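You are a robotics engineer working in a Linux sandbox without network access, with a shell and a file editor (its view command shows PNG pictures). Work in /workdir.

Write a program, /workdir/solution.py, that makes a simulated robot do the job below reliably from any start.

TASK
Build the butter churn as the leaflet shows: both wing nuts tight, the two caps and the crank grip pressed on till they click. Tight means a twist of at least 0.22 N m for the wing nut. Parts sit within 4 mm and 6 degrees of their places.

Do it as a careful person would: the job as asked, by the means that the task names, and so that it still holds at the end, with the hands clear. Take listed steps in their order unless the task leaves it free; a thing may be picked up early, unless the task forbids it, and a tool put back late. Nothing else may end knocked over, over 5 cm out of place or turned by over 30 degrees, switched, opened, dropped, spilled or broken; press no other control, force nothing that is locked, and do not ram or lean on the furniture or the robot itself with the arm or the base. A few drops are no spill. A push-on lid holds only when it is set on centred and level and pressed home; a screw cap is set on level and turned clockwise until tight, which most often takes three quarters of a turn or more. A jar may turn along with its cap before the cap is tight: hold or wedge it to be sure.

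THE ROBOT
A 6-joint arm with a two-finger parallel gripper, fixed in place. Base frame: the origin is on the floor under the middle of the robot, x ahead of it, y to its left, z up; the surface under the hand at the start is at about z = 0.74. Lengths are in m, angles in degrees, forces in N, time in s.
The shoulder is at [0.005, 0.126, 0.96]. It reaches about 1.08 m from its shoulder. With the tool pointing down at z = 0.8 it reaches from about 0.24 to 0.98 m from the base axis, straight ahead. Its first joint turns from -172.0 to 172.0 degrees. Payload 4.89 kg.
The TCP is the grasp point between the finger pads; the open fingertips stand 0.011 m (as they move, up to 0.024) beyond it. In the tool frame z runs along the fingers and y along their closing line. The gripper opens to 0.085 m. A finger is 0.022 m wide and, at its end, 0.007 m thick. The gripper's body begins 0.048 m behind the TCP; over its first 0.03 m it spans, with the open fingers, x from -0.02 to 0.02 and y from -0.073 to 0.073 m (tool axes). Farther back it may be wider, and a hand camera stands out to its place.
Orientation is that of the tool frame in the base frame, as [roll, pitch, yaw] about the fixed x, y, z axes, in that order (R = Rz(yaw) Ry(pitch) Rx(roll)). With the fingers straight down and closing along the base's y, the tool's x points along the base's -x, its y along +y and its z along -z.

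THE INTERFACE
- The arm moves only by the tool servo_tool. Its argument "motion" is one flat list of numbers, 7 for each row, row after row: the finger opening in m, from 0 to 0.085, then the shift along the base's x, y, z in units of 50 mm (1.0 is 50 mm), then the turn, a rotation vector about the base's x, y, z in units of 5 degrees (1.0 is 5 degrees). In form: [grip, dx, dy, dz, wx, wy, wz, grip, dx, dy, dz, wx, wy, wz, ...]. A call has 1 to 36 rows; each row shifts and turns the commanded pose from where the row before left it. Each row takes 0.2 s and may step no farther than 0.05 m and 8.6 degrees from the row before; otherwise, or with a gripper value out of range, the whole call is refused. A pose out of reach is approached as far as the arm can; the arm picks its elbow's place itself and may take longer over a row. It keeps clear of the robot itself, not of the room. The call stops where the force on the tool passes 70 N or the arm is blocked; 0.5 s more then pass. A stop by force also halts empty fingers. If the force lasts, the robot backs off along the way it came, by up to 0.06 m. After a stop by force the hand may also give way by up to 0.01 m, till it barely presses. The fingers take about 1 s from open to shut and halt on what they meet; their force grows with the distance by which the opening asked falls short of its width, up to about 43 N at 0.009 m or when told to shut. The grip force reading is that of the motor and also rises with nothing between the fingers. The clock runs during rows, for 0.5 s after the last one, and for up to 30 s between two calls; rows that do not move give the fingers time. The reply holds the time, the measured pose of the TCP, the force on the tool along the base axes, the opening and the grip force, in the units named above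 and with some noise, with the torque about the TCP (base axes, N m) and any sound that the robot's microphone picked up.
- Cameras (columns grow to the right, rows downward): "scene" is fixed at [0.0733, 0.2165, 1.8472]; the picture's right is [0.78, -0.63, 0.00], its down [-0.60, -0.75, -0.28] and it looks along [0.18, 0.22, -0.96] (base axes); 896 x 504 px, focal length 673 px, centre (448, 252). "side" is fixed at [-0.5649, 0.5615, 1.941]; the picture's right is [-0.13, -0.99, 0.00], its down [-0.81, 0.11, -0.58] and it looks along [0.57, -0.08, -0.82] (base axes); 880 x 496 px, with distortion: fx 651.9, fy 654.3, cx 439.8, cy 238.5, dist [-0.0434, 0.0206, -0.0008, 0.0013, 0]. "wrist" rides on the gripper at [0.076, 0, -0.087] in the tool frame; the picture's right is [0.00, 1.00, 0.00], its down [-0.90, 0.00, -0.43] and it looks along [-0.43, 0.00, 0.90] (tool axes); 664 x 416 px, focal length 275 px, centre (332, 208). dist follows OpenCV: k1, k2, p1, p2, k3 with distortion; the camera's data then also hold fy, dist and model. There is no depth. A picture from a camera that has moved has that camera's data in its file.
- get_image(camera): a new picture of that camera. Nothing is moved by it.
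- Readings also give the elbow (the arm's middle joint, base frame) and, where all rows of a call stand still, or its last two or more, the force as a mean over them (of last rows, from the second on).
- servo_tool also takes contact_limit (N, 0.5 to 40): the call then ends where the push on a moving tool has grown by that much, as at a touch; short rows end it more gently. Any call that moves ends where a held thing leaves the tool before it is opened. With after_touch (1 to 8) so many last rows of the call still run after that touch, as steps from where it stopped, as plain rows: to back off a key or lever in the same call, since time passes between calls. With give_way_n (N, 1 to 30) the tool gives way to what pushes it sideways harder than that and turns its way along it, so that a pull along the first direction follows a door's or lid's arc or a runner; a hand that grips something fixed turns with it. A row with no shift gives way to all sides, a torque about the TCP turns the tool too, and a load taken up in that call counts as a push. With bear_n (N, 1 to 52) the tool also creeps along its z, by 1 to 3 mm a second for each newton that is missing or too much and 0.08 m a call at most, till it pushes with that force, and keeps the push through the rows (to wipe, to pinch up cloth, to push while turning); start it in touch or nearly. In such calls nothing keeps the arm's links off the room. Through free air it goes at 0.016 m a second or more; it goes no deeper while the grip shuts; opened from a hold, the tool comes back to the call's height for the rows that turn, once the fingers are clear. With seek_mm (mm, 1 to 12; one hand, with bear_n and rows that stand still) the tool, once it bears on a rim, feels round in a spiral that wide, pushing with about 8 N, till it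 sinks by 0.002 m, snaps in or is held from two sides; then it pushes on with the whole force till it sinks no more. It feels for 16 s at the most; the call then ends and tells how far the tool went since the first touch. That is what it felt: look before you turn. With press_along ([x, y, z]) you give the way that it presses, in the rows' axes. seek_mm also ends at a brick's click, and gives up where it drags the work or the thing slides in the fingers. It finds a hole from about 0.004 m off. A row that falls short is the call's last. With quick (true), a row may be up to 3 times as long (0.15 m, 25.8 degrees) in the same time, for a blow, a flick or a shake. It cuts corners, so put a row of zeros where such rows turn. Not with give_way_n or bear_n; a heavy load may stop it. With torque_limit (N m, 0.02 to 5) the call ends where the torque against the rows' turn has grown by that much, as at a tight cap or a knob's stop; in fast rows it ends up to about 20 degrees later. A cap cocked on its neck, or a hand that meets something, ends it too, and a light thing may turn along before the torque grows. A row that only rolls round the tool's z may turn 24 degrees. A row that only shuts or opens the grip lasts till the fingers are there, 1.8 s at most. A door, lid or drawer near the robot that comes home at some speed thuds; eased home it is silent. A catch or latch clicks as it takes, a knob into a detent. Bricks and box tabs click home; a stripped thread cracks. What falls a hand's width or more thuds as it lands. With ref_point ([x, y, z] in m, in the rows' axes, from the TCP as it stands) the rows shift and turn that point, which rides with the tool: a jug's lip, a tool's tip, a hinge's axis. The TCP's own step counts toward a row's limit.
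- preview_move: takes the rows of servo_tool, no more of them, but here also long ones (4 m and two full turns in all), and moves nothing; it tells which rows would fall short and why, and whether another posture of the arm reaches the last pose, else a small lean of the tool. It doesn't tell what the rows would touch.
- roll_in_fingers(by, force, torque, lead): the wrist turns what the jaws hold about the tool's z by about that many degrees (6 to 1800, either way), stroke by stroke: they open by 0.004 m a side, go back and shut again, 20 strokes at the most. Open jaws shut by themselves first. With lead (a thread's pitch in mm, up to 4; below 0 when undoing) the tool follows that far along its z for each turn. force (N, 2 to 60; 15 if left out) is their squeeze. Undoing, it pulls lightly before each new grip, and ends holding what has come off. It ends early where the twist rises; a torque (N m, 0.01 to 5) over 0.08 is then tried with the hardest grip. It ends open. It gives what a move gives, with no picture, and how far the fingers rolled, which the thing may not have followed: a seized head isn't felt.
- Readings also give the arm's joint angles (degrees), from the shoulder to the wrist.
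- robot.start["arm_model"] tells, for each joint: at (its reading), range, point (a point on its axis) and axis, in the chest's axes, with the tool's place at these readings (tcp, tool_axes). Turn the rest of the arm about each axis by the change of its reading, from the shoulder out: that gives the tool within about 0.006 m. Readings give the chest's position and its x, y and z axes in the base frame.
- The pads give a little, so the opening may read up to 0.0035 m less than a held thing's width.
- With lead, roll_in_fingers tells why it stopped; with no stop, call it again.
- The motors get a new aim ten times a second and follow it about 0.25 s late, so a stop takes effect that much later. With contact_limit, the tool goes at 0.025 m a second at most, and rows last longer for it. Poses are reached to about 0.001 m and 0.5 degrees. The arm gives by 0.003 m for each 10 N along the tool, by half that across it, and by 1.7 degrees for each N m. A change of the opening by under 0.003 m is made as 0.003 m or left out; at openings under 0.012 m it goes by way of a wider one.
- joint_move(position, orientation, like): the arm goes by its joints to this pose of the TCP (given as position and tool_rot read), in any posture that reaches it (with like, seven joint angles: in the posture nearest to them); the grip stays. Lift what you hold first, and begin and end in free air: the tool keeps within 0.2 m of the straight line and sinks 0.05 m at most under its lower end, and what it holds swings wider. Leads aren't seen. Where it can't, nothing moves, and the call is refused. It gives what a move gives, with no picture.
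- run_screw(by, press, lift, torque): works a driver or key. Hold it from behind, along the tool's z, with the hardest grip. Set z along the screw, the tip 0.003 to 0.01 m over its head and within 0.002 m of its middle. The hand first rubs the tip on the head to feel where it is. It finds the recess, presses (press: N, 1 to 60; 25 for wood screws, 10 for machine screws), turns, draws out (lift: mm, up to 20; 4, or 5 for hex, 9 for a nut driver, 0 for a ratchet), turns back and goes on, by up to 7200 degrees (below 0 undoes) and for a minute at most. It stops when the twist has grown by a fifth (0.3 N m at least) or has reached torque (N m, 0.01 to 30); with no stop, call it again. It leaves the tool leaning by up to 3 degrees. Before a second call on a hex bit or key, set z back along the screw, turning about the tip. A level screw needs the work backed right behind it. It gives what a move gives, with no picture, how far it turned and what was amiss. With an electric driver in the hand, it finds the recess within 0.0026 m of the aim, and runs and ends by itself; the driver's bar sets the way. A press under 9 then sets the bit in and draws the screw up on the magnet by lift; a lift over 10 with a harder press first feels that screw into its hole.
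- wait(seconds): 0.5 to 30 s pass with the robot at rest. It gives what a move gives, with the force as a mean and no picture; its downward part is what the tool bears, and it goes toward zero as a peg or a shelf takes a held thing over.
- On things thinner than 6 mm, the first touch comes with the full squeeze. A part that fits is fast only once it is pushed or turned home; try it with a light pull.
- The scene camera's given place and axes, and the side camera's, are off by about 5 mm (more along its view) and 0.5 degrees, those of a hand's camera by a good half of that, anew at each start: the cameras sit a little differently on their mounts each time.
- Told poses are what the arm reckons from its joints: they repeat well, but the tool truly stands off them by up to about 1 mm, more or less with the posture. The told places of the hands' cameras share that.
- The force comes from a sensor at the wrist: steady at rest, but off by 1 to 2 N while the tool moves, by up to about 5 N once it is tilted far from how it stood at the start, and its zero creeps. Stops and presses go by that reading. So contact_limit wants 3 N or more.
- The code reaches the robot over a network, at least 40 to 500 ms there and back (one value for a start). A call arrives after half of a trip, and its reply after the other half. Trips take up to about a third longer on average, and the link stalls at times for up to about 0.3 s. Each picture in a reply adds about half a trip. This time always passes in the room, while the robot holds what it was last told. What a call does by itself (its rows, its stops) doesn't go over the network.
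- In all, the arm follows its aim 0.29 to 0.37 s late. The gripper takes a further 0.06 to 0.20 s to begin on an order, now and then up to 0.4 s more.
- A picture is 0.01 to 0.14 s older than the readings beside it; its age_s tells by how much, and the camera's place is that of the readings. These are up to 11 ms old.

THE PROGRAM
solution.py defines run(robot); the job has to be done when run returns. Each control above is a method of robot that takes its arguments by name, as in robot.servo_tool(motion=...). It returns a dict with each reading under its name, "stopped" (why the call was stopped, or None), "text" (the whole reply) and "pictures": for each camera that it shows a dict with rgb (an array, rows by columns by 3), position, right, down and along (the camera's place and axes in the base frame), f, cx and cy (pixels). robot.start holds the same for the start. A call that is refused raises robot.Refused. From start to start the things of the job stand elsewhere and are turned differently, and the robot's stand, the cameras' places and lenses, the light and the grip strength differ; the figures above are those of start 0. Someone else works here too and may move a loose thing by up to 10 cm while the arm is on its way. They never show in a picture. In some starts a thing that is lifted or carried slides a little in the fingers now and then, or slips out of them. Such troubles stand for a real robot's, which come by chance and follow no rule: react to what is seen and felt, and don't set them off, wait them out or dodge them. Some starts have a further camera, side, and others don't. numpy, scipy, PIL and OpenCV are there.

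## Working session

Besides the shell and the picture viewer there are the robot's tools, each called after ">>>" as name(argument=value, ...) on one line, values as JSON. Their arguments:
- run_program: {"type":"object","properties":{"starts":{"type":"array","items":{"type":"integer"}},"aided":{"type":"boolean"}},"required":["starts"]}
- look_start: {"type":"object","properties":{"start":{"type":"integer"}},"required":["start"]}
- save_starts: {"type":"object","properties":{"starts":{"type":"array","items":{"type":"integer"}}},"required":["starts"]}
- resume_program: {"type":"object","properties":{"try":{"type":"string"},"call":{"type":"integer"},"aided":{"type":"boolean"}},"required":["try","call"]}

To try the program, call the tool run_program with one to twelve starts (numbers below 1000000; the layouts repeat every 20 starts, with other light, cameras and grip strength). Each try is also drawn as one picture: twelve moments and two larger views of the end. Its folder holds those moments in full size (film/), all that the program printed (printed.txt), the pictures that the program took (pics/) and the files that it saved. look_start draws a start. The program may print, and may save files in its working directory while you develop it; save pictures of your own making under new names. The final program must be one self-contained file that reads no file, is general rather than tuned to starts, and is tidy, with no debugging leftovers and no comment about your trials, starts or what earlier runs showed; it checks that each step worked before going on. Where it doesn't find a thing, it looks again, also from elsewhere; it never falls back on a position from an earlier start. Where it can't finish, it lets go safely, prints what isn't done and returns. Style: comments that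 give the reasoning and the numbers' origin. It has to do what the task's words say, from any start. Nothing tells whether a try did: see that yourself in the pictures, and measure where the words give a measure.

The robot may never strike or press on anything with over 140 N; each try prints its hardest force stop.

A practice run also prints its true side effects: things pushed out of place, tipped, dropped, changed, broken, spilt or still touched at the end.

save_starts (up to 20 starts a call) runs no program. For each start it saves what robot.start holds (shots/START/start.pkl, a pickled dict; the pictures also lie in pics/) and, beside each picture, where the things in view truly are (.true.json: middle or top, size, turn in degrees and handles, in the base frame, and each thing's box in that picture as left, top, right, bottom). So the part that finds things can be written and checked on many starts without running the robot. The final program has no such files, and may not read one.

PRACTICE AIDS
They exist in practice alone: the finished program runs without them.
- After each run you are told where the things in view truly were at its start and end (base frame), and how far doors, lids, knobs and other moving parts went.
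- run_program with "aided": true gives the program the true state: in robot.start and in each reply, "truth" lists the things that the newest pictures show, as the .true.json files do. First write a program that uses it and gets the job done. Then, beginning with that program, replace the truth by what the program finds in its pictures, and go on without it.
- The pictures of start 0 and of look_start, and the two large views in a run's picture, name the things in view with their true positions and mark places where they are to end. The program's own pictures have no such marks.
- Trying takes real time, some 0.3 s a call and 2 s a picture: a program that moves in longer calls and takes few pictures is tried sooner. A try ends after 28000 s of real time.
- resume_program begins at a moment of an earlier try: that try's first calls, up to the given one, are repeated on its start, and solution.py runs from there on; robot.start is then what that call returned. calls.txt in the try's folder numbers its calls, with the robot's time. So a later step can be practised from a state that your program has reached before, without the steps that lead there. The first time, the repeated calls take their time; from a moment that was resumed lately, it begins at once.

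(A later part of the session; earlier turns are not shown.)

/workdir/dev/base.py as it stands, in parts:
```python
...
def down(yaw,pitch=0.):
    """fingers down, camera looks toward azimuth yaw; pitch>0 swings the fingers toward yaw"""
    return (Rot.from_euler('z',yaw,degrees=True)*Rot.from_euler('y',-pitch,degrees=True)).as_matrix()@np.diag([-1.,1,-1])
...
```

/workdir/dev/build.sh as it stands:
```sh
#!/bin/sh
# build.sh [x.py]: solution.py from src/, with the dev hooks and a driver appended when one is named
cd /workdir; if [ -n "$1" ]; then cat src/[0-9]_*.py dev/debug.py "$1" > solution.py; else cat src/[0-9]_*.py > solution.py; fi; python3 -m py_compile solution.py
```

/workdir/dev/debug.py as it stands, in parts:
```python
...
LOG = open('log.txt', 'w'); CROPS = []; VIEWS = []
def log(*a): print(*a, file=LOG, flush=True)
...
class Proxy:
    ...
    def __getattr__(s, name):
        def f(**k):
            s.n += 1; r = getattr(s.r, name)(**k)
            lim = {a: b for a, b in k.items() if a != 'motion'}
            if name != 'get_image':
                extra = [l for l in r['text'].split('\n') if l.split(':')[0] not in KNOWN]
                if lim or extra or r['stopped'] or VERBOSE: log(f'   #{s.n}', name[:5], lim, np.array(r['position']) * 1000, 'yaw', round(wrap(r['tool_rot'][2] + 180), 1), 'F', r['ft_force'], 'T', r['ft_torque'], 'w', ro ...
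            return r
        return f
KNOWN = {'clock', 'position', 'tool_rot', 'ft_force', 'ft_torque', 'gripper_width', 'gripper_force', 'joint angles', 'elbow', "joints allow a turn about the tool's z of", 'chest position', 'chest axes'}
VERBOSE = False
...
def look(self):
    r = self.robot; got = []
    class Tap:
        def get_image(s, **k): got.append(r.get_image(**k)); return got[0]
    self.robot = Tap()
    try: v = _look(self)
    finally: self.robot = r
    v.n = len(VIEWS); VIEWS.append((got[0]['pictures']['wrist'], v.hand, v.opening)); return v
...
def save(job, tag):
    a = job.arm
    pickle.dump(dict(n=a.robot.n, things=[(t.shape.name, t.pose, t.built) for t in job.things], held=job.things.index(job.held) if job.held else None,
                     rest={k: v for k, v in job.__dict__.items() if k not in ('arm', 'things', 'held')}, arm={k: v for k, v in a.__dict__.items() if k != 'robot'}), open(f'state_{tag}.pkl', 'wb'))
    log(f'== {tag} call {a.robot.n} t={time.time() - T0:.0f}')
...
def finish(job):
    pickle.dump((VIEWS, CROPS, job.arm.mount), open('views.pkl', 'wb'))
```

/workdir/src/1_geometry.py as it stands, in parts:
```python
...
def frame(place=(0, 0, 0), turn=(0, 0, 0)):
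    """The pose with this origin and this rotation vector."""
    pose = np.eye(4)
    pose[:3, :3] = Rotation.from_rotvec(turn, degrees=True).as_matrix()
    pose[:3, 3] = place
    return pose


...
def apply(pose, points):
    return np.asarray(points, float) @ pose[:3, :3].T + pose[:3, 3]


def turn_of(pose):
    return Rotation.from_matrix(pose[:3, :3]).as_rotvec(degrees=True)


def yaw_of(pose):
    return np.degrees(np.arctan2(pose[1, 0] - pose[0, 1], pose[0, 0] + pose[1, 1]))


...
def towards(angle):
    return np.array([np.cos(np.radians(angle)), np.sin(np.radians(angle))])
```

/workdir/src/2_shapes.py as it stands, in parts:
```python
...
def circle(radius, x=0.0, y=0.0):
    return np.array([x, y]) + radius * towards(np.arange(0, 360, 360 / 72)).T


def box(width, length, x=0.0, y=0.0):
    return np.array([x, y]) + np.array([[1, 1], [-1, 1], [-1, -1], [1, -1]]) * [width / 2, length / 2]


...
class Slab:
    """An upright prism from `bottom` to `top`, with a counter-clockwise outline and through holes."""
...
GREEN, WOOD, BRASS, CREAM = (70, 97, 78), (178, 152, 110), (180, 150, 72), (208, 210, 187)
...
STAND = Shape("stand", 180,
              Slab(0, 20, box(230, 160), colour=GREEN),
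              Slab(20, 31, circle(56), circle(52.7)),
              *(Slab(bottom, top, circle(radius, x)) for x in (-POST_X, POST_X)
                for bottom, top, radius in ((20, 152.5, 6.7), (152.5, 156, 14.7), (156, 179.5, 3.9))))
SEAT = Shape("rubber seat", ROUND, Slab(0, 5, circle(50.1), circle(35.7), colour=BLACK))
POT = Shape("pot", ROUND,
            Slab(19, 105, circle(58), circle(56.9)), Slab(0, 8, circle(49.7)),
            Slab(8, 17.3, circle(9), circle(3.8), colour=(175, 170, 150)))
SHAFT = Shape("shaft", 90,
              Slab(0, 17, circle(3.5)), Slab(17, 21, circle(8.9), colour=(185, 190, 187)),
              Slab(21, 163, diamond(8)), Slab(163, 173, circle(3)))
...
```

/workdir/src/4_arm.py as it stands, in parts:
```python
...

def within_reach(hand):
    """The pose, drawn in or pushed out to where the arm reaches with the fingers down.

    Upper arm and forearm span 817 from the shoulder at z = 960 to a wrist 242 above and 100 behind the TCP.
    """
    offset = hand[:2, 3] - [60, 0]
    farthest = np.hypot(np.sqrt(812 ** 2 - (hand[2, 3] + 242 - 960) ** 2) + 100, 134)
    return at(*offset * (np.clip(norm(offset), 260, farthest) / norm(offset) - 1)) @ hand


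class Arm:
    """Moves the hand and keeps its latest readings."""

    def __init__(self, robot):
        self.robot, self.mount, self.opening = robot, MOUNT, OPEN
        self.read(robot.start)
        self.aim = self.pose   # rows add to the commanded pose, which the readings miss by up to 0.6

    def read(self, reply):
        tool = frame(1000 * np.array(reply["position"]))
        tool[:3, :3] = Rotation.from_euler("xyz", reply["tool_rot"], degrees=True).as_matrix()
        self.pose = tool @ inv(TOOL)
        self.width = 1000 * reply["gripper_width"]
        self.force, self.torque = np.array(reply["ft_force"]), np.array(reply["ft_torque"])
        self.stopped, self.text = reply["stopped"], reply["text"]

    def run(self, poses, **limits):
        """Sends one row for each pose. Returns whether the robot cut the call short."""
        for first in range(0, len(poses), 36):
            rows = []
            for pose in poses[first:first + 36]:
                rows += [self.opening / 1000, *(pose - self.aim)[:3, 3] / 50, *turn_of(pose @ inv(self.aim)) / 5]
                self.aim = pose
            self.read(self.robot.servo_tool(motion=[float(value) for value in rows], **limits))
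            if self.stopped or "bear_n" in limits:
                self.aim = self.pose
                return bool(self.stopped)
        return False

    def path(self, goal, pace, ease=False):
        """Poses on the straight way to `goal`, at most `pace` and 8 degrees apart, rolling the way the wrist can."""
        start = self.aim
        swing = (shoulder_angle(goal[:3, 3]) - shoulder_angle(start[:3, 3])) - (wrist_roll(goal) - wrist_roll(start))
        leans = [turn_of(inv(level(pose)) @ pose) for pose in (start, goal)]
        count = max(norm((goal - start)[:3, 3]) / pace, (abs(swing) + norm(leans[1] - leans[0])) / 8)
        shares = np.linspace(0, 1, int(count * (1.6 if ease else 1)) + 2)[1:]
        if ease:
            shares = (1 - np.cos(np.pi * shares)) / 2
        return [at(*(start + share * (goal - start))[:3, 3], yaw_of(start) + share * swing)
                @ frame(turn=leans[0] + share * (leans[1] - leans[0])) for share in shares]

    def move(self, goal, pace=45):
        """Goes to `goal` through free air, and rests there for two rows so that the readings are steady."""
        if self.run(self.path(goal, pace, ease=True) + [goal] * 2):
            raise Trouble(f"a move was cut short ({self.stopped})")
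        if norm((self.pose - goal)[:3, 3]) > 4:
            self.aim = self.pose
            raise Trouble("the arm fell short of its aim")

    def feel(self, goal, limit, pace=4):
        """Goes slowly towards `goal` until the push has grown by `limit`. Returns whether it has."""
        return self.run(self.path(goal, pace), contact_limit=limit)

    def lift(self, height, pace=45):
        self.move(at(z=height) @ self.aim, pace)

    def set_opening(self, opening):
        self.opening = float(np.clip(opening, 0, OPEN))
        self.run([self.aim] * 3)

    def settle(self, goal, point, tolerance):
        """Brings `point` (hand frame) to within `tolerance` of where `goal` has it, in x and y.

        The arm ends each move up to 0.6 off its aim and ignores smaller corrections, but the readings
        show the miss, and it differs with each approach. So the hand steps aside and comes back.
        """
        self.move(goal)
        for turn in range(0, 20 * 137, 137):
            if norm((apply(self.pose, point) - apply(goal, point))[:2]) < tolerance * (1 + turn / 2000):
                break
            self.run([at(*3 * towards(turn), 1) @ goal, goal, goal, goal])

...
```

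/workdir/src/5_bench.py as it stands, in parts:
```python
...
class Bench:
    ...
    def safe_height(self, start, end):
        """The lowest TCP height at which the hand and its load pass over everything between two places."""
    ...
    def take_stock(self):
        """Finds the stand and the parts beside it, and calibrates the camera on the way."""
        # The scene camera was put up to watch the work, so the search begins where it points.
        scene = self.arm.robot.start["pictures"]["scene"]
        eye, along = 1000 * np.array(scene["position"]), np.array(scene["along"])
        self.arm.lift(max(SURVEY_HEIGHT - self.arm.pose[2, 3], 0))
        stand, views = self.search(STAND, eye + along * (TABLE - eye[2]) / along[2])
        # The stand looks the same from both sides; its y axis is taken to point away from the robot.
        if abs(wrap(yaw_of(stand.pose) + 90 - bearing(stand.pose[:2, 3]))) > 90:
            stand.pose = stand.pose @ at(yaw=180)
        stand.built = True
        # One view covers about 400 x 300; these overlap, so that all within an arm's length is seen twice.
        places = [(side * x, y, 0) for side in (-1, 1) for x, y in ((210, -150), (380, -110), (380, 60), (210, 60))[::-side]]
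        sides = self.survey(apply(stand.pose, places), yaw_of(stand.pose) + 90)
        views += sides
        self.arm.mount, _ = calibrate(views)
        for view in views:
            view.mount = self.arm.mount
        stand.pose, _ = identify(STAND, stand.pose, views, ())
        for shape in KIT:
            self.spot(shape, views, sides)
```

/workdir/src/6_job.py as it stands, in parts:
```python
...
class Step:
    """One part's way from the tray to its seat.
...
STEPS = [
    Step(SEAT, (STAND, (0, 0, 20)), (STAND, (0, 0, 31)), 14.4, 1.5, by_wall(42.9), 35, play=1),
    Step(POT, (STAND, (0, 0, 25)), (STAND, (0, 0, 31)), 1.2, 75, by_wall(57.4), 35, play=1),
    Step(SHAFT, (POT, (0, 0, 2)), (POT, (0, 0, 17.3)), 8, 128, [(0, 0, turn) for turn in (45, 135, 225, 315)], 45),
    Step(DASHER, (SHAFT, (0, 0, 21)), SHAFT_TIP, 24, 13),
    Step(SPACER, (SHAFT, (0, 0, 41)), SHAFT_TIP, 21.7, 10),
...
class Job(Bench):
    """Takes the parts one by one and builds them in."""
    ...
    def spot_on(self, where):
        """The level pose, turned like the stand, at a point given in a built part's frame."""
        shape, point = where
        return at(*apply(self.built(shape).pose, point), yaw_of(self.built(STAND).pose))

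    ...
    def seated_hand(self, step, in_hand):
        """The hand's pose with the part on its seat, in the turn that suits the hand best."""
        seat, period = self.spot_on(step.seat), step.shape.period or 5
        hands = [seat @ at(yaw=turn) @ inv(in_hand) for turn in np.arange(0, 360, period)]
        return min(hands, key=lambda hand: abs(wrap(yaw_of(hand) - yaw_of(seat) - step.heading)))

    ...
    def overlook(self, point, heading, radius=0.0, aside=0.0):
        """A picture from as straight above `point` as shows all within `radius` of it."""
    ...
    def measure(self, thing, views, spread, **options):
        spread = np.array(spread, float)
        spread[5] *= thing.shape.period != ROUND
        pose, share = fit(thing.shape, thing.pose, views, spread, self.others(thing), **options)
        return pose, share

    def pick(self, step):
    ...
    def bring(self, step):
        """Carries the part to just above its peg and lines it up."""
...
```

```bash
cd /workdir; cat > dev/ed.py <<'E'
def sub(f,a,b,n=1):
    p='/workdir/src/'+f if '/' not in f else f
    import glob; p=glob.glob(p+'*')[0]; s=open(p).read(); assert s.count(a)>=1,(f,a); assert n==0 or s.count(a)==n,(f,a,s.count(a)); open(p,'w').write(s.replace(a,b))
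def between(f,a,b,new):
    import glob; p=glob.glob('/workdir/src/'+f+'*')[0]; s=open(p).read(); i=s.index(a); j=s.index(b,i+1) if b else len(s); open(p,'w').write(s[:i]+new+s[j:])
E
python3 - <<'E'
import sys; sys.path.insert(0,'dev')
from ed import *
sub('2','Slab(0, 20, box(230, 160), colour=GREEN)','Slab(0, 23.3, box(228.7, 154.4), colour=GREEN)')
sub('2','Slab(20, 31, circle(56), circle(52.7))','Slab(24, 36, circle(55.5), circle(52.5))')
sub('2','((20, 152.5, 6.7)','((24, 152.5, 6.8)')
between('4','def within_reach','class Arm','''def within_reach(hand):
    """The pose, drawn in or pushed out to where the arm reaches with the fingers down.

    Upper arm and forearm span 817 from the shoulder at z = 960 to a wrist 242 above and 100 behind the TCP.
    Close by, the wrist would meet the robot's body; preview_move gave those limits.
    """
    place, height = hand[:2, 3], hand[2, 3]
    place = place * max(np.interp(height, [800, 900, 1020, 1110], [305, 345, 390, 410]) / norm(place), 1)
    farthest = np.hypot(np.sqrt(812 ** 2 - (height + 242 - 960) ** 2) + 100, 134)
    place = [60, 0] + (place - [60, 0]) * min(farthest / norm(place - [60, 0]), 1)
    return at(*place - hand[:2, 3]) @ hand


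''')
between('4','    def run(','    def path(','''    def run(self, poses, **limits):
        """Sends one row for each pose. Returns whether the robot cut the call short."""
        for first in range(0, len(poses), 36):
            rows, aims = [], [self.aim]
            for pose in poses[first:first + 36]:
                # The robot rounds a row to 0.1; rounding here keeps the sum of the rows known.
                shift, turn = (pose - aims[-1])[:3, 3].round(1), turn_of(pose @ inv(aims[-1])).round(1)
                rows += [self.opening / 1000, *shift / 50, *turn / 5]
                aims.append(frame(aims[-1][:3, 3] + shift, turn) @ at(*-aims[-1][:3, 3]) @ aims[-1])
            self.read(self.robot.servo_tool(motion=[float(value) for value in rows], **limits))
            self.aim = aims[-1]
            if "bear_n" in limits or self.stopped:
                self.aim = self.pose
                way = (aims[-1] - aims[0])[:3, 3]
                if "bear_n" not in limits and norm(way) > 1:   # the command stays on the rows' line
                    self.aim = at(*aims[0][:3, 3] - self.pose[:3, 3]
                                  + way * (way @ (self.pose - aims[0])[:3, 3]) / (way @ way)) @ self.pose
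                return bool(self.stopped)
        return False

''')
sub('4','''        if self.run(self.path(goal, pace, ease=True) + [goal] * 2):''','''        if self.run([within_reach(pose) for pose in self.path(goal, pace, ease=True) + [goal] * 2]):''')
sub('4','''            self.run([at(*3 * towards(turn), 1) @ goal, goal, goal, goal])''','''            # A miss that keeps its direction is an error in the reckoned aim; a quarter of each is put down to that.
            self.aim = at(*(self.pose - self.aim)[:3, 3] / 4) @ self.aim
            self.run([at(*3 * towards(turn), 1) @ goal, goal, goal, goal])''')
sub('5','((210, -150), (380, -110), (380, 60), (210, 60))','((210, -130), (380, -90), (380, 130), (210, 110))')
sub('6','Step(SEAT, (STAND, (0, 0, 20)), (STAND, (0, 0, 31))','Step(SEAT, (STAND, (0, 0, 24)), (STAND, (0, 0, 36))')
sub('6','Step(POT, (STAND, (0, 0, 25)), (STAND, (0, 0, 31))','Step(POT, (STAND, (0, 0, 29)), (STAND, (0, 0, 36))')
sub('/workdir/dev/debug.py',"extra = [l for l in r['text'].split('\\n') if l.split(':')[0] not in KNOWN]","extra = [l.replace('the force on the tool changed by as much as was asked; the commanded pose now lies on the row\\'s line, as far along as the tool got', 'TOUCH') for l in r['text'].split('\\n') if l.split(':')[0] not in KNOWN]\n                m = [l for l in r['text'].split('\\n') if l.startswith('mean force')]")
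sub('/workdir/dev/debug.py',"'F', r['ft_force'],","'F', m[0][12:] if m else r['ft_force'],")
sub('/workdir/dev/debug.py',"KNOWN = {","KNOWN = {'mean force', ")
E
cat > dev/x.py <<'E'
def place(job, step, thing):
    arm = job.arm; goal = job.seated_hand(step, job.in_hand)
    peg = job.spot_on(step.peg)
    log('err', (apply(arm.pose, job.in_hand[:3, 3]) - peg[:3, 3]), 'F', arm.force)
    lowest = peg[2, 3] - 44 if step.peg[0] is SHAFT else 0
    depth = max(goal[2, 3] - 2, lowest)
    first = at(z=max(depth - arm.aim[2, 3], -20)) @ arm.aim
    if not arm.feel(first, 5) and first[2, 3] > depth + .1: arm.feel(at(z=depth - goal[2, 3]) @ goal, 5)
    log('left', (arm.pose - goal)[:3, 3], 'below peg', peg[2, 3] - apply(arm.pose, job.in_hand[:3, 3])[2])
    thing.pose = job.spot_on(step.seat) @ at(yaw=yaw_of(arm.pose @ job.in_hand) - yaw_of(job.spot_on(step.seat))); thing.built = True; job.held = None
    arm.set_opening(step.width + 10); arm.lift(job.safe_height(arm.aim, arm.aim) - arm.aim[2, 3], 20)
    views = [arm.look(), job.overlook(apply(thing.pose, [0, 0, thing.shape.height]), yaw_of(arm.aim), thing.shape.radius)]
    thing.pose, _ = job.measure(thing, views, (2, 2, 2, 1, 1, 3))
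def run(robot):
    global VERBOSE
    job = Job(Proxy(robot, 0))
    try:
        job.take_stock(); log(len(job.things), 'things')
        save(job, '0')
        for i, step in enumerate(STEPS[:4]):
            thing = job.pick(step); log('held', job.arm.width, job.arm.force, job.arm.torque); save(job, f'{i}p')
            job.bring(step); save(job, f'{i}b')
            place(job, step, thing)
            save(job, str(i + 1))
    except Exception: traceback.print_exc(file=LOG); print(traceback.format_exc()[-300:])
    finish(job)
E
dev/build.sh dev/x.py
```

```text
(no output)
```

>>> run_program(starts=[0])

```text
start 0: the program ran to its end; ended at 225 s after 125 calls; force stops 1, the hardest at 88 N; side effects: none; picture: runs/013_start0/film.png
truly, at the start (base frame, m): churn stand middle [0.273, 0.418, 0.83], turned -34.0 degrees; rubber seat middle [0.174, 0.703, 0.754], turned -31.0 degrees; churn pot middle [0.042, 0.778, 0.796], turned -31.0 degrees; square shaft middle [0.098, 0.51, 0.83], turned -31.0 degrees; wooden dasher middle [0.035, 0.56, 0.754], turned -31.0 degrees; wooden dasher middle [0.114, 0.613, 0.754], turned -31.0 degrees; wooden spacer middle [0.359, 0.209, 0.754], turned -43.0 degrees; splash lid middle [-0.044, 0.642, 0.754], turned -31.0 degrees; churn bridge middle [0.587, 0.285, 0.777], turned -43.0 degrees; flanged bush middle [0.403, 0.256, 0.75], turned -43.0 degrees; small gear middle [0.41, 0.161, 0.756], turned -43.0 degrees; thrust washer middle [0.454, 0.209, 0.754], turned -43.0 degrees; crank wheel middle [0.519, 0.08, 0.761], turned -43.0 degrees; wing nut middle [0.458, 0.308, 0.753], turned 27.0 degrees; wing nut middle [0.51, 0.273, 0.753], turned 27.0 degrees; shaft cap middle [0.506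, 0.181, 0.751], turned -43.0 degrees
truly, at the end (base frame, m): churn stand middle [0.273, 0.418, 0.83], turned -34.0 degrees; rubber seat middle [0.274, 0.418, 0.766], turned -105.0 degrees; churn pot middle [0.273, 0.417, 0.821], turned -105.0 degrees; square shaft middle [0.274, 0.417, 0.859], turned -125.0 degrees; wooden dasher middle [0.035, 0.56, 0.754], turned -31.0 degrees; wooden dasher middle [0.274, 0.417, 0.805], turned -35.0 degrees; wooden spacer middle [0.359, 0.209, 0.754], turned -43.0 degrees; splash lid middle [-0.044, 0.642, 0.754], turned -31.0 degrees; churn bridge middle [0.587, 0.285, 0.777], turned -43.0 degrees; flanged bush middle [0.403, 0.256, 0.75], turned -43.0 degrees; small gear middle [0.41, 0.161, 0.756], turned -43.0 degrees; thrust washer middle [0.454, 0.209, 0.754], turned -43.0 degrees; crank wheel middle [0.519, 0.08, 0.761], turned -43.0 degrees; wing nut middle [0.458, 0.308, 0.753], turned 27.0 degrees; wing nut middle [0.51, 0.273, 0.753], turned 27.0 degrees; shaft cap middle [0.506, 0.181, 0.751], turned -43.0 degrees
```

```bash
cd /workdir; cut -c1-200 runs/013_start0/log.txt
```

```text
18 things
== 0 call 22 t=72
  0 measure rubber seat v[10] 0.65 [174.43 702.69 751.6   -0.    -0.    -0.  ] d [-0.25  0.21  0.   -0.   -0.   -0.  ]
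  1 measure rubber seat v[10, 11] 0.62 [174.44 702.75 751.64  -0.    -0.    -0.  ] d [ 0.01  0.06  0.03 -0.   -0.   -0.  ]
   #30 servo {'contact_limit': 6} [215.4 691.7 776.9] yaw 75.1 F [0.2, -0.1, 0.3] T [0.02, 0.02, 0.01] w 30.4 0.1 
  2 check_hold rubber seat v[12] 0.56 [  0.57  42.67 -25.39   0.3   -0.12 -75.1 ] d [ 0.47 -0.23 -0.3   0.37 -0.25  0.  ]
held 15.6 [-0.1 -0.1 -1. ] [ 0.01 -0.02 -0.01]
== 0p call 33 t=103
  3 measure stand v[13] 0.67 [272.66 417.2  740.37  -0.    -0.   -34.33] d [-0.32 -0.19  0.58 -0.   -0.    0.19]
  4 check_hold rubber seat v[14] 0.62 [  0.61  42.6  -25.4    0.12  -0.05 -75.1 ] d [ 0.04 -0.06 -0.   -0.18  0.08 -0.  ]
  5 measure stand v[14] 0.42 [272.54 417.32 740.41  -0.    -0.   -34.49] d [-0.12  0.11  0.03  0.    0.   -0.16]
== 0b call 40 t=115
err [0.5  0.1  4.15] F [0.  0.1 0.2]
   #41 servo {'contact_limit': 5} [272.6 374.7 800.2] yaw 0.5 F [-0.3, 0.5, -0.3] T [-0.08, -0.06, 0.0] w 15.6 41.0 ['stops so far: 1, the hardest at 88 N', 'stopped in row 4: the force on the tool pa
left [ 0.16 -0.01 10.41] below peg 1.7524360832254615
   #42 servo {} [272.4 374.3 800.1] yaw 0.5 F [-0.05, 0.19, 0.22] T [0.02, 0.0, 0.0] w 24.4 0.1 ['stops so far: 1, the hardest at 88 N']
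   #43 servo {} [272.6 374.4 958.7] yaw 0.5 F [-0.01, -0.05, -0.6] T [0.07, -0.03, 0.01] w 24.4 0.0 ['stops so far: 1, the hardest at 88 N']
   #45 servo {} [315.4 417.4 958.3] yaw 0.5 F [0.28, -0.2, 0.05] T [0.09, 0.02, 0.0] w 24.4 0.0 ['stops so far: 1, the hardest at 88 N']
  6 measure rubber seat v[15, 16] 0.49 [272.5  416.54 771.     2.3    0.44 -74.6 ] d [-0.04 -0.78  6.6   2.3   0.44  0.  ]
== 1 call 46 t=123
   #47 servo {} [ 51.2 810.7 958.5] yaw 75.0 F [0.09, -0.16, -0.11] T [0.06, 0.03, 0.01] w 24.4 0.1 ['stops so far: 1, the hardest at 88 N']
   #48 servo {} [ 50.9 810.9 893. ] yaw 75.0 F [0.32, -0.09, 0.25] T [0.06, 0.05, 0.01] w 24.4 0.0 ['stops so far: 1, the hardest at 88 N']
  7 measure pot v[17] 0.75 [ 41.64 777.31 744.39   0.    -0.    -0.  ] d [-0.28 -0.19  0.17  0.   -0.   -0.  ]
   #50 servo {} [ 97.5 762.4 892.5] yaw 75.0 F [0.01, 0.1, -0.23] T [-0.03, -0.04, 0.0] w 17.3 0.1 ['stops so far: 1, the hardest at 88 N']
   #51 servo {} [ 97.3 762.5 879.1] yaw 75.0 F [0.06, 0.07, 0.08] T [0.02, -0.01, 0.01] w 17.3 0.0 ['stops so far: 1, the hardest at 88 N']
  8 measure pot v[17, 18] 0.68 [ 41.68 777.32 744.35   0.    -0.    -0.  ] d [ 0.04  0.01 -0.05  0.   -0.   -0.  ]
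   #53 servo {} [ 97.3 762.5 879.2] yaw 75.0 F [-0.03, -0.07, 0.14] T [0.01, 0.03, 0.0] w 17.3 0.1 ['stops so far: 1, the hardest at 88 N']
   #54 servo {'contact_limit': 6} [ 97.3 762.3 843.2] yaw 75.0 F [0.2, 0.0, 0.4] T [0.01, 0.02, 0.01] w 17.3 0.0 ['stops so far: 1, the hardest at 88 N']
   #55 servo {} [ 97.2 762.3 843.4] yaw 75.0 F [-1.05, 0.22, 0.57] T [0.21, 0.01, 0.02] w 3.9 39.4 ['stops so far: 1, the hardest at 88 N']
   #56 servo {} [ 97.7 762.1 868.2] yaw 75.0 F [0.39, 0.27, -3.08] T [-0.07, -0.11, -0.01] w 3.9 39.8 ['stops so far: 1, the hardest at 88 N']
  9 check_hold pot v[19] 0.66 [  0.26  56.2  -99.48   0.3   -0.25 -75.  ] d [-0.05 -1.2  -0.63  0.15 -0.42  0.  ]
held 3.9 [ 0.2  0.3 -3. ] [-0.07 -0.11 -0.01]
== 1p call 57 t=138
   #58 servo {} [  97.1  762.  1034.4] yaw 75.0 F [0.02, -0.21, -2.69] T [-0.01, -0.11, -0.01] w 3.9 40.1 ['stops so far: 1, the hardest at 88 N']
   #59 servo {} [ 348.8  418.1 1034.5] yaw 0.4 F [-0.15, 0.03, -2.66] T [-0.13, -0.01, -0.01] w 3.9 39.7 ['stops so far: 1, the hardest at 88 N']
  10 measure stand v[20] 0.67 [273.01 417.26 740.17  -0.    -0.   -34.43] d [ 0.47 -0.06 -0.24 -0.   -0.    0.06]
   #61 servo {} [ 273.8  360.4 1034.7] yaw 0.4 F [0.16, 0.05, -2.75] T [-0.2, 0.11, 0.0] w 3.9 39.6 ['stops so far: 1, the hardest at 88 N']
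   #62 servo {} [274.2 360.3 879. ] yaw 0.4 F [-0.01, 0.23, -2.85] T [-0.13, -0.06, 0.0] w 3.9 39.7 ['stops so far: 1, the hardest at 88 N']
  11 check_hold pot v[21] 0.66 [  0.19  55.95 -99.56   0.22  -0.33 -75.  ] d [-0.07 -0.25 -0.08 -0.08 -0.07  0.  ]
  12 measure stand v[21] 0.50 [273.07 416.74 740.15  -0.    -0.   -34.48] d [ 0.06 -0.52 -0.02  0.   -0.   -0.05]
   #64 servo {} [274.2 360.3 879. ] yaw 0.4 F [-0.21, 0.12, -2.6] T [-0.12, -0.07, 0.01] w 3.9 39.5 ['stops so far: 1, the hardest at 88 N']
== 1b call 64 t=151
err [ 0.23 -0.49  3.29] F [-0.4 -0.1 -2.6]
   #65 servo {'contact_limit': 5} [274.3 360.2 868.6] yaw 0.4 F [-0.1, 0.4, -2.1] T [-0.06, -0.01, 0.0] w 3.9 39.2 ['stops so far: 1, the hardest at 88 N', 'stopped in row 4: TOUCH']
left [ 0.4  -0.15  0.14] below peg 7.012531779146457
   #66 servo {} [274.3 360.2 868.6] yaw 0.4 F [-0.13, 0.0, -0.21] T [-0.01, 0.01, 0.0] w 10.8 0.0 ['stops so far: 1, the hardest at 88 N']
   #67 servo {} [273.9 359.9 958.6] yaw 0.4 F [0.01, 0.19, -0.26] T [-0.01, 0.01, -0.01] w 10.8 0.0 ['stops so far: 1, the hardest at 88 N']
   #69 servo {} [308.1 417.  957.8] yaw 0.4 F [0.51, -0.17, 0.08] T [0.06, 0.06, -0.01] w 10.8 0.1 ['stops so far: 1, the hardest at 88 N']
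  13 measure pot v[22, 23] 0.60 [273.97 416.73 767.68   0.64   0.02 -74.6 ] d [ 0.9  -0.01 -1.46  0.64  0.02  0.  ]
== 2 call 70 t=157
   #71 servo {} [308.1 416.9 962. ] yaw 0.4 F [-0.01, -0.18, 0.17] T [0.03, -0.02, 0.0] w 10.8 0.0 ['stops so far: 1, the hardest at 88 N']
   #72 servo {} [105.2 584.6 961.6] yaw 84.8 F [0.34, -0.41, 0.08] T [0.11, 0.06, 0.0] w 10.8 0.0 ['stops so far: 1, the hardest at 88 N']
  14 measure shaft v[24] 0.50 [ 99.61 509.42 745.5   -0.     0.    38.63] d [ 1.15  0.26 -0.01 -0.   -0.   -1.22]
   #74 servo {} [100.  508.8 961.5] yaw 83.3 F [0.07, -0.08, 0.01] T [-0.08, -0.01, -0.01] w 23.9 0.0 ['stops so far: 1, the hardest at 88 N']
   #75 servo {} [ 99.8 509.3 943.4] yaw 83.3 F [0.11, 0.03, 0.26] T [0.02, -0.01, 0.0] w 23.9 0.1 ['stops so far: 1, the hardest at 88 N']
  15 measure shaft v[24, 25] 0.57 [ 99.28 509.6  746.84  -0.     0.    39.88] d [-0.36  0.14  1.35  0.    0.    1.68]
   #77 servo {} [ 99.9 509.1 944.3] yaw 84.8 F [0.33, 0.05, 0.08] T [-0.02, 0.01, 0.0] w 23.9 0.0 ['stops so far: 1, the hardest at 88 N']
   #78 servo {} [ 99.2 510.  944.2] yaw 84.8 F [0.45, -0.2, -0.13] T [0.05, 0.06, 0.0] w 23.9 0.0 ['stops so far: 1, the hardest at 88 N']
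   #79 servo {'contact_limit': 6} [ 99.2 509.7 898.9] yaw 84.8 F [-0.1, 0.5, 0.4] T [-0.06, -0.02, 0.0] w 23.9 0.1 ['stops so far: 1, the hardest at 88 N']
   #80 servo {} [ 99.1 509.7 898.8] yaw 84.8 F [-0.15, 0.04, 0.53] T [-0.06, 0.05, 0.0] w 8.0 42.7 ['stops so far: 1, the hardest at 88 N']
   #81 servo {} [ 99.  509.4 923.3] yaw 84.8 F [0.14, -0.06, -1.45] T [0.06, 0.0, -0.01] w 8.0 43.1 ['stops so far: 1, the hardest at 88 N']
  16 check_hold shaft v[26] 0.65 [  -0.94    0.36 -151.92   -0.25    0.4   -44.3 ] d [-0.86  0.36  0.04 -0.11  0.54  0.62]
held 8.0 [ 0.  -0.3 -1.5] [ 0.06  0.   -0.01]
== 2p call 82 t=171
   #83 servo {} [  99.   508.9 1086.3] yaw 84.8 F [0.22, -0.09, -1.08] T [0.05, 0.06, -0.02] w 8.0 43.4 ['stops so far: 1, the hardest at 88 N']
   #84 servo {} [ 349.1  429.1 1086.6] yaw 10.0 F [-0.41, 0.22, -0.91] T [0.0, -0.08, -0.01] w 8.0 42.7 ['stops so far: 1, the hardest at 88 N']
  17 measure pot v[27] 0.50 [274.49 417.19 767.91   0.64   0.02 -74.6 ] d [ 0.52  0.46  0.23 -0.   -0.   -0.  ]
   #86 servo {} [ 273.6  416.8 1086.3] yaw 10.0 F [0.14, -0.03, -0.69] T [0.02, 0.03, 0.0] w 8.0 42.5 ['stops so far: 1, the hardest at 88 N']
   #87 servo {} [274.1 416.8 941.3] yaw 10.0 F [-0.65, 0.23, 0.53] T [0.01, 0.17, 0.0] w 8.0 43.0 ['stops so far: 1, the hardest at 88 N']
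  18 check_hold shaft v[28] 0.68 [  -1.03    0.19 -151.96   -0.32    0.39  -44.22] d [-0.09 -0.16 -0.04 -0.07 -0.01  0.07]
  19 measure pot v[28] 0.58 [274.37 416.84 767.92   0.64   0.02 -74.6 ] d [-0.12 -0.35  0.01 -0.   -0.   -0.  ]
   #89 servo {} [274.1 416.8 941.3] yaw 10.0 F [-0.62, 0.39, 0.28] T [0.0, 0.12, 0.0] w 8.0 42.6 ['stops so far: 1, the hardest at 88 N']
== 2b call 89 t=185
err [-0.09  0.21  4.11] F [-0.7  0.5  0.4]
   #90 servo {'contact_limit': 5} [273.5 416.5 927.7] yaw 10.0 F [0.1, 0.0, 0.5] T [0.05, 0.02, -0.01] w 8.0 43.4 ['stops so far: 1, the hardest at 88 N', 'stopped in row 6: TOUCH']
left [-0.56 -0.21  5.81] below peg 9.486591394833113
   #91 servo {} [273.4 416.4 927.8] yaw 10.0 F [0.03, 0.07, 0.4] T [0.01, -0.07, -0.01] w 17.9 0.0 ['stops so far: 1, the hardest at 88 N']
   #92 servo {} [273.5 416.4 981.4] yaw 10.0 F [-0.02, 0.05, -0.29] T [-0.02, -0.03, -0.02] w 17.9 0.0 ['stops so far: 1, the hardest at 88 N']
   #94 servo {} [273.6 416.4 986. ] yaw 10.0 F [0.15, -0.16, -0.46] T [0.06, -0.01, -0.03] w 17.9 0.1 ['stops so far: 1, the hardest at 88 N']
   #95 servo {} [349.4 429.6 985.8] yaw 9.5 F [0.45, 0.2, 0.3] T [-0.04, 0.02, -0.01] w 17.9 0.1 ['stops so far: 1, the hardest at 88 N']
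  20 measure shaft v[29, 30] 0.58 [273.62 416.01 773.61  -0.04  -0.03 -36.35] d [-0.73 -0.83  3.69 -0.04 -0.03 -2.12]
== 3 call 96 t=195
   #97 servo {} [144.6 661.7 985.7] yaw 58.6 F [0.29, -0.32, 0.26] T [0.03, 0.05, -0.01] w 17.9 0.0 ['stops so far: 1, the hardest at 88 N']
   #98 servo {} [144.9 661.7 884.6] yaw 58.6 F [0.08, -0.23, 0.11] T [0.08, -0.01, 0.0] w 17.9 0.0 ['stops so far: 1, the hardest at 88 N']
  21 measure dasher v[31] 0.85 [114.58 613.09 743.37   0.     0.   148.81] d [ 0.08  0.28 -0.06 -0.   -0.    0.05]
   #100 servo {} [114.4 613.3 884.9] yaw 58.6 F [0.38, -0.06, -0.25] T [0.02, 0.05, 0.0] w 40.0 0.1 ['stops so far: 1, the hardest at 88 N']
   #101 servo {} [114.6 612.7 792.8] yaw 58.6 F [0.23, -0.05, 0.15] T [0.0, 0.05, -0.01] w 40.0 0.2 ['stops so far: 1, the hardest at 88 N']
  22 measure dasher v[31, 32] 0.72 [114.44 613.23 743.06   0.     0.   148.8 ] d [-0.14  0.14 -0.26  0.    0.   -0.01]
   #103 servo {} [114.6 612.8 792.9] yaw 58.6 F [0.11, -0.13, 0.3] T [0.03, 0.07, -0.01] w 40.0 0.0 ['stops so far: 1, the hardest at 88 N']
   #104 servo {'contact_limit': 6} [114.  613.4 779.8] yaw 58.6 F [-0.2, 0.1, 0.5] T [-0.01, -0.03, 0.0] w 40.0 0.0 ['stops so far: 1, the hardest at 88 N']
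   #105 servo {} [114.  613.4 780. ] yaw 58.6 F [0.02, -0.01, 0.59] T [0.0, -0.02, 0.0] w 23.9 37.8 ['stops so far: 1, the hardest at 88 N']
   #106 servo {} [113.8 613.3 804.3] yaw 58.6 F [0.1, -0.03, -0.31] T [0.06, -0.01, -0.01] w 23.9 37.6 ['stops so far: 1, the hardest at 88 N']
  23 check_hold dasher v[33] 0.58 [  0.56   0.08 -36.78  -0.67   0.09  90.17] d [ 0.47  0.08  0.16 -0.67 -0.01 -0.03]
held 23.900000000000002 [-0.1 -0.4 -0.3] [ 0.06 -0.01 -0.01]
== 3p call 107 t=208
   #108 servo {} [114.1 613.1 999.1] yaw 58.6 F [0.36, -0.04, -0.23] T [0.05, 0.04, -0.01] w 23.9 38.2 ['stops so far: 1, the hardest at 88 N']
   #109 servo {} [317.2 478.8 998.7] yaw 55.0 F [0.06, -0.04, -0.12] T [0.02, 0.01, -0.01] w 23.9 37.9 ['stops so far: 1, the hardest at 88 N']
  24 measure shaft v[34] 0.53 [273.58 416.01 773.59  -0.05  -0.12 -36.24] d [-0.05 -0.   -0.02 -0.01 -0.09  0.11]
   #111 servo {} [273.3 416.1 998.7] yaw 55.0 F [0.01, 0.02, -0.01] T [0.02, 0.02, -0.01] w 23.9 38.5 ['stops so far: 1, the hardest at 88 N']
   #112 servo {} [273.3 416.1 987.3] yaw 55.0 F [0.16, 0.12, 0.08] T [0.01, 0.0, 0.0] w 23.9 37.8 ['stops so far: 1, the hardest at 88 N']
  25 check_hold dasher v[35] 0.55 [  0.56   0.13 -36.81  -0.23  -0.03  90.33] d [-0.    0.05 -0.03  0.44 -0.12  0.15]
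  26 measure shaft v[35] 0.73 [273.58 416.05 773.6   -0.52  -0.2  -36.25] d [ 0.01  0.05  0.01 -0.47 -0.08 -0.01]
   #114 servo {} [273.9 416.8 987.4] yaw 55.0 F [0.23, 0.18, -0.16] T [-0.03, 0.01, -0.01] w 23.9 37.7 ['stops so far: 1, the hardest at 88 N']
   #115 servo {} [273.8 416.8 987.5] yaw 55.0 F [0.07, 0.2, -0.11] T [0.03, 0.0, -0.01] w 23.9 37.3 ['stops so far: 1, the hardest at 88 N']
   #116 servo {} [273.8 416.8 987.5] yaw 55.0 F [0.25, 0.09, -0.25] T [0.03, 0.01, -0.01] w 23.9 37.8 ['stops so far: 1, the hardest at 88 N']
   #117 servo {} [273.8 416.9 987.4] yaw 55.0 F [0.12, 0.08, -0.14] T [0.0, -0.06, -0.01] w 23.9 38.4 ['stops so far: 1, the hardest at 88 N']
   #118 servo {} [274.2 417.2 987.5] yaw 55.0 F [0.17, 0.04, -0.03] T [0.01, -0.01, -0.01] w 23.9 38.0 ['stops so far: 1, the hardest at 88 N']
== 3b call 118 t=225
err [ 0.36 -0.09  4.1 ] F [ 0.   0.  -0.1]
   #119 servo {'contact_limit': 5} [274.6 417.6 967.1] yaw 55.0 F [0.1, 0.0, 0.2] T [0.0, 0.0, 0.0] w 23.9 37.7 ['stops so far: 1, the hardest at 88 N']
   #120 servo {'contact_limit': 5} [273.8 416.2 902.7] yaw 55.0 F [0.3, 0.2, 0.0] T [-0.01, 0.03, -0.01] w 23.9 37.7 ['stops so far: 1, the hardest at 88 N']
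left [ 0.3   0.35 71.29] below peg 80.70186538399594
   #121 servo {} [273.8 416.2 902.8] yaw 55.0 F [0.21, 0.04, 0.3] T [-0.02, 0.02, 0.0] w 34.0 0.0 ['stops so far: 1, the hardest at 88 N']
   #122 servo {} [273.4 416.2 984.1] yaw 55.0 F [0.12, 0.02, -0.52] T [-0.01, 0.03, -0.01] w 34.0 0.1 ['stops so far: 1, the hardest at 88 N']
   #124 servo {} [306.  464.  983.8] yaw 55.0 F [0.3, -0.04, 0.09] T [0.04, 0.01, -0.01] w 33.6 0.0 ['stops so far: 1, the hardest at 88 N']
  27 measure dasher v[36, 37] 0.66 [273.48 416.4  794.47   0.81  -0.33 144.64] d [-0.16  0.15 -0.13  0.81 -0.33 -0.68]
== 4 call 125 t=238
```

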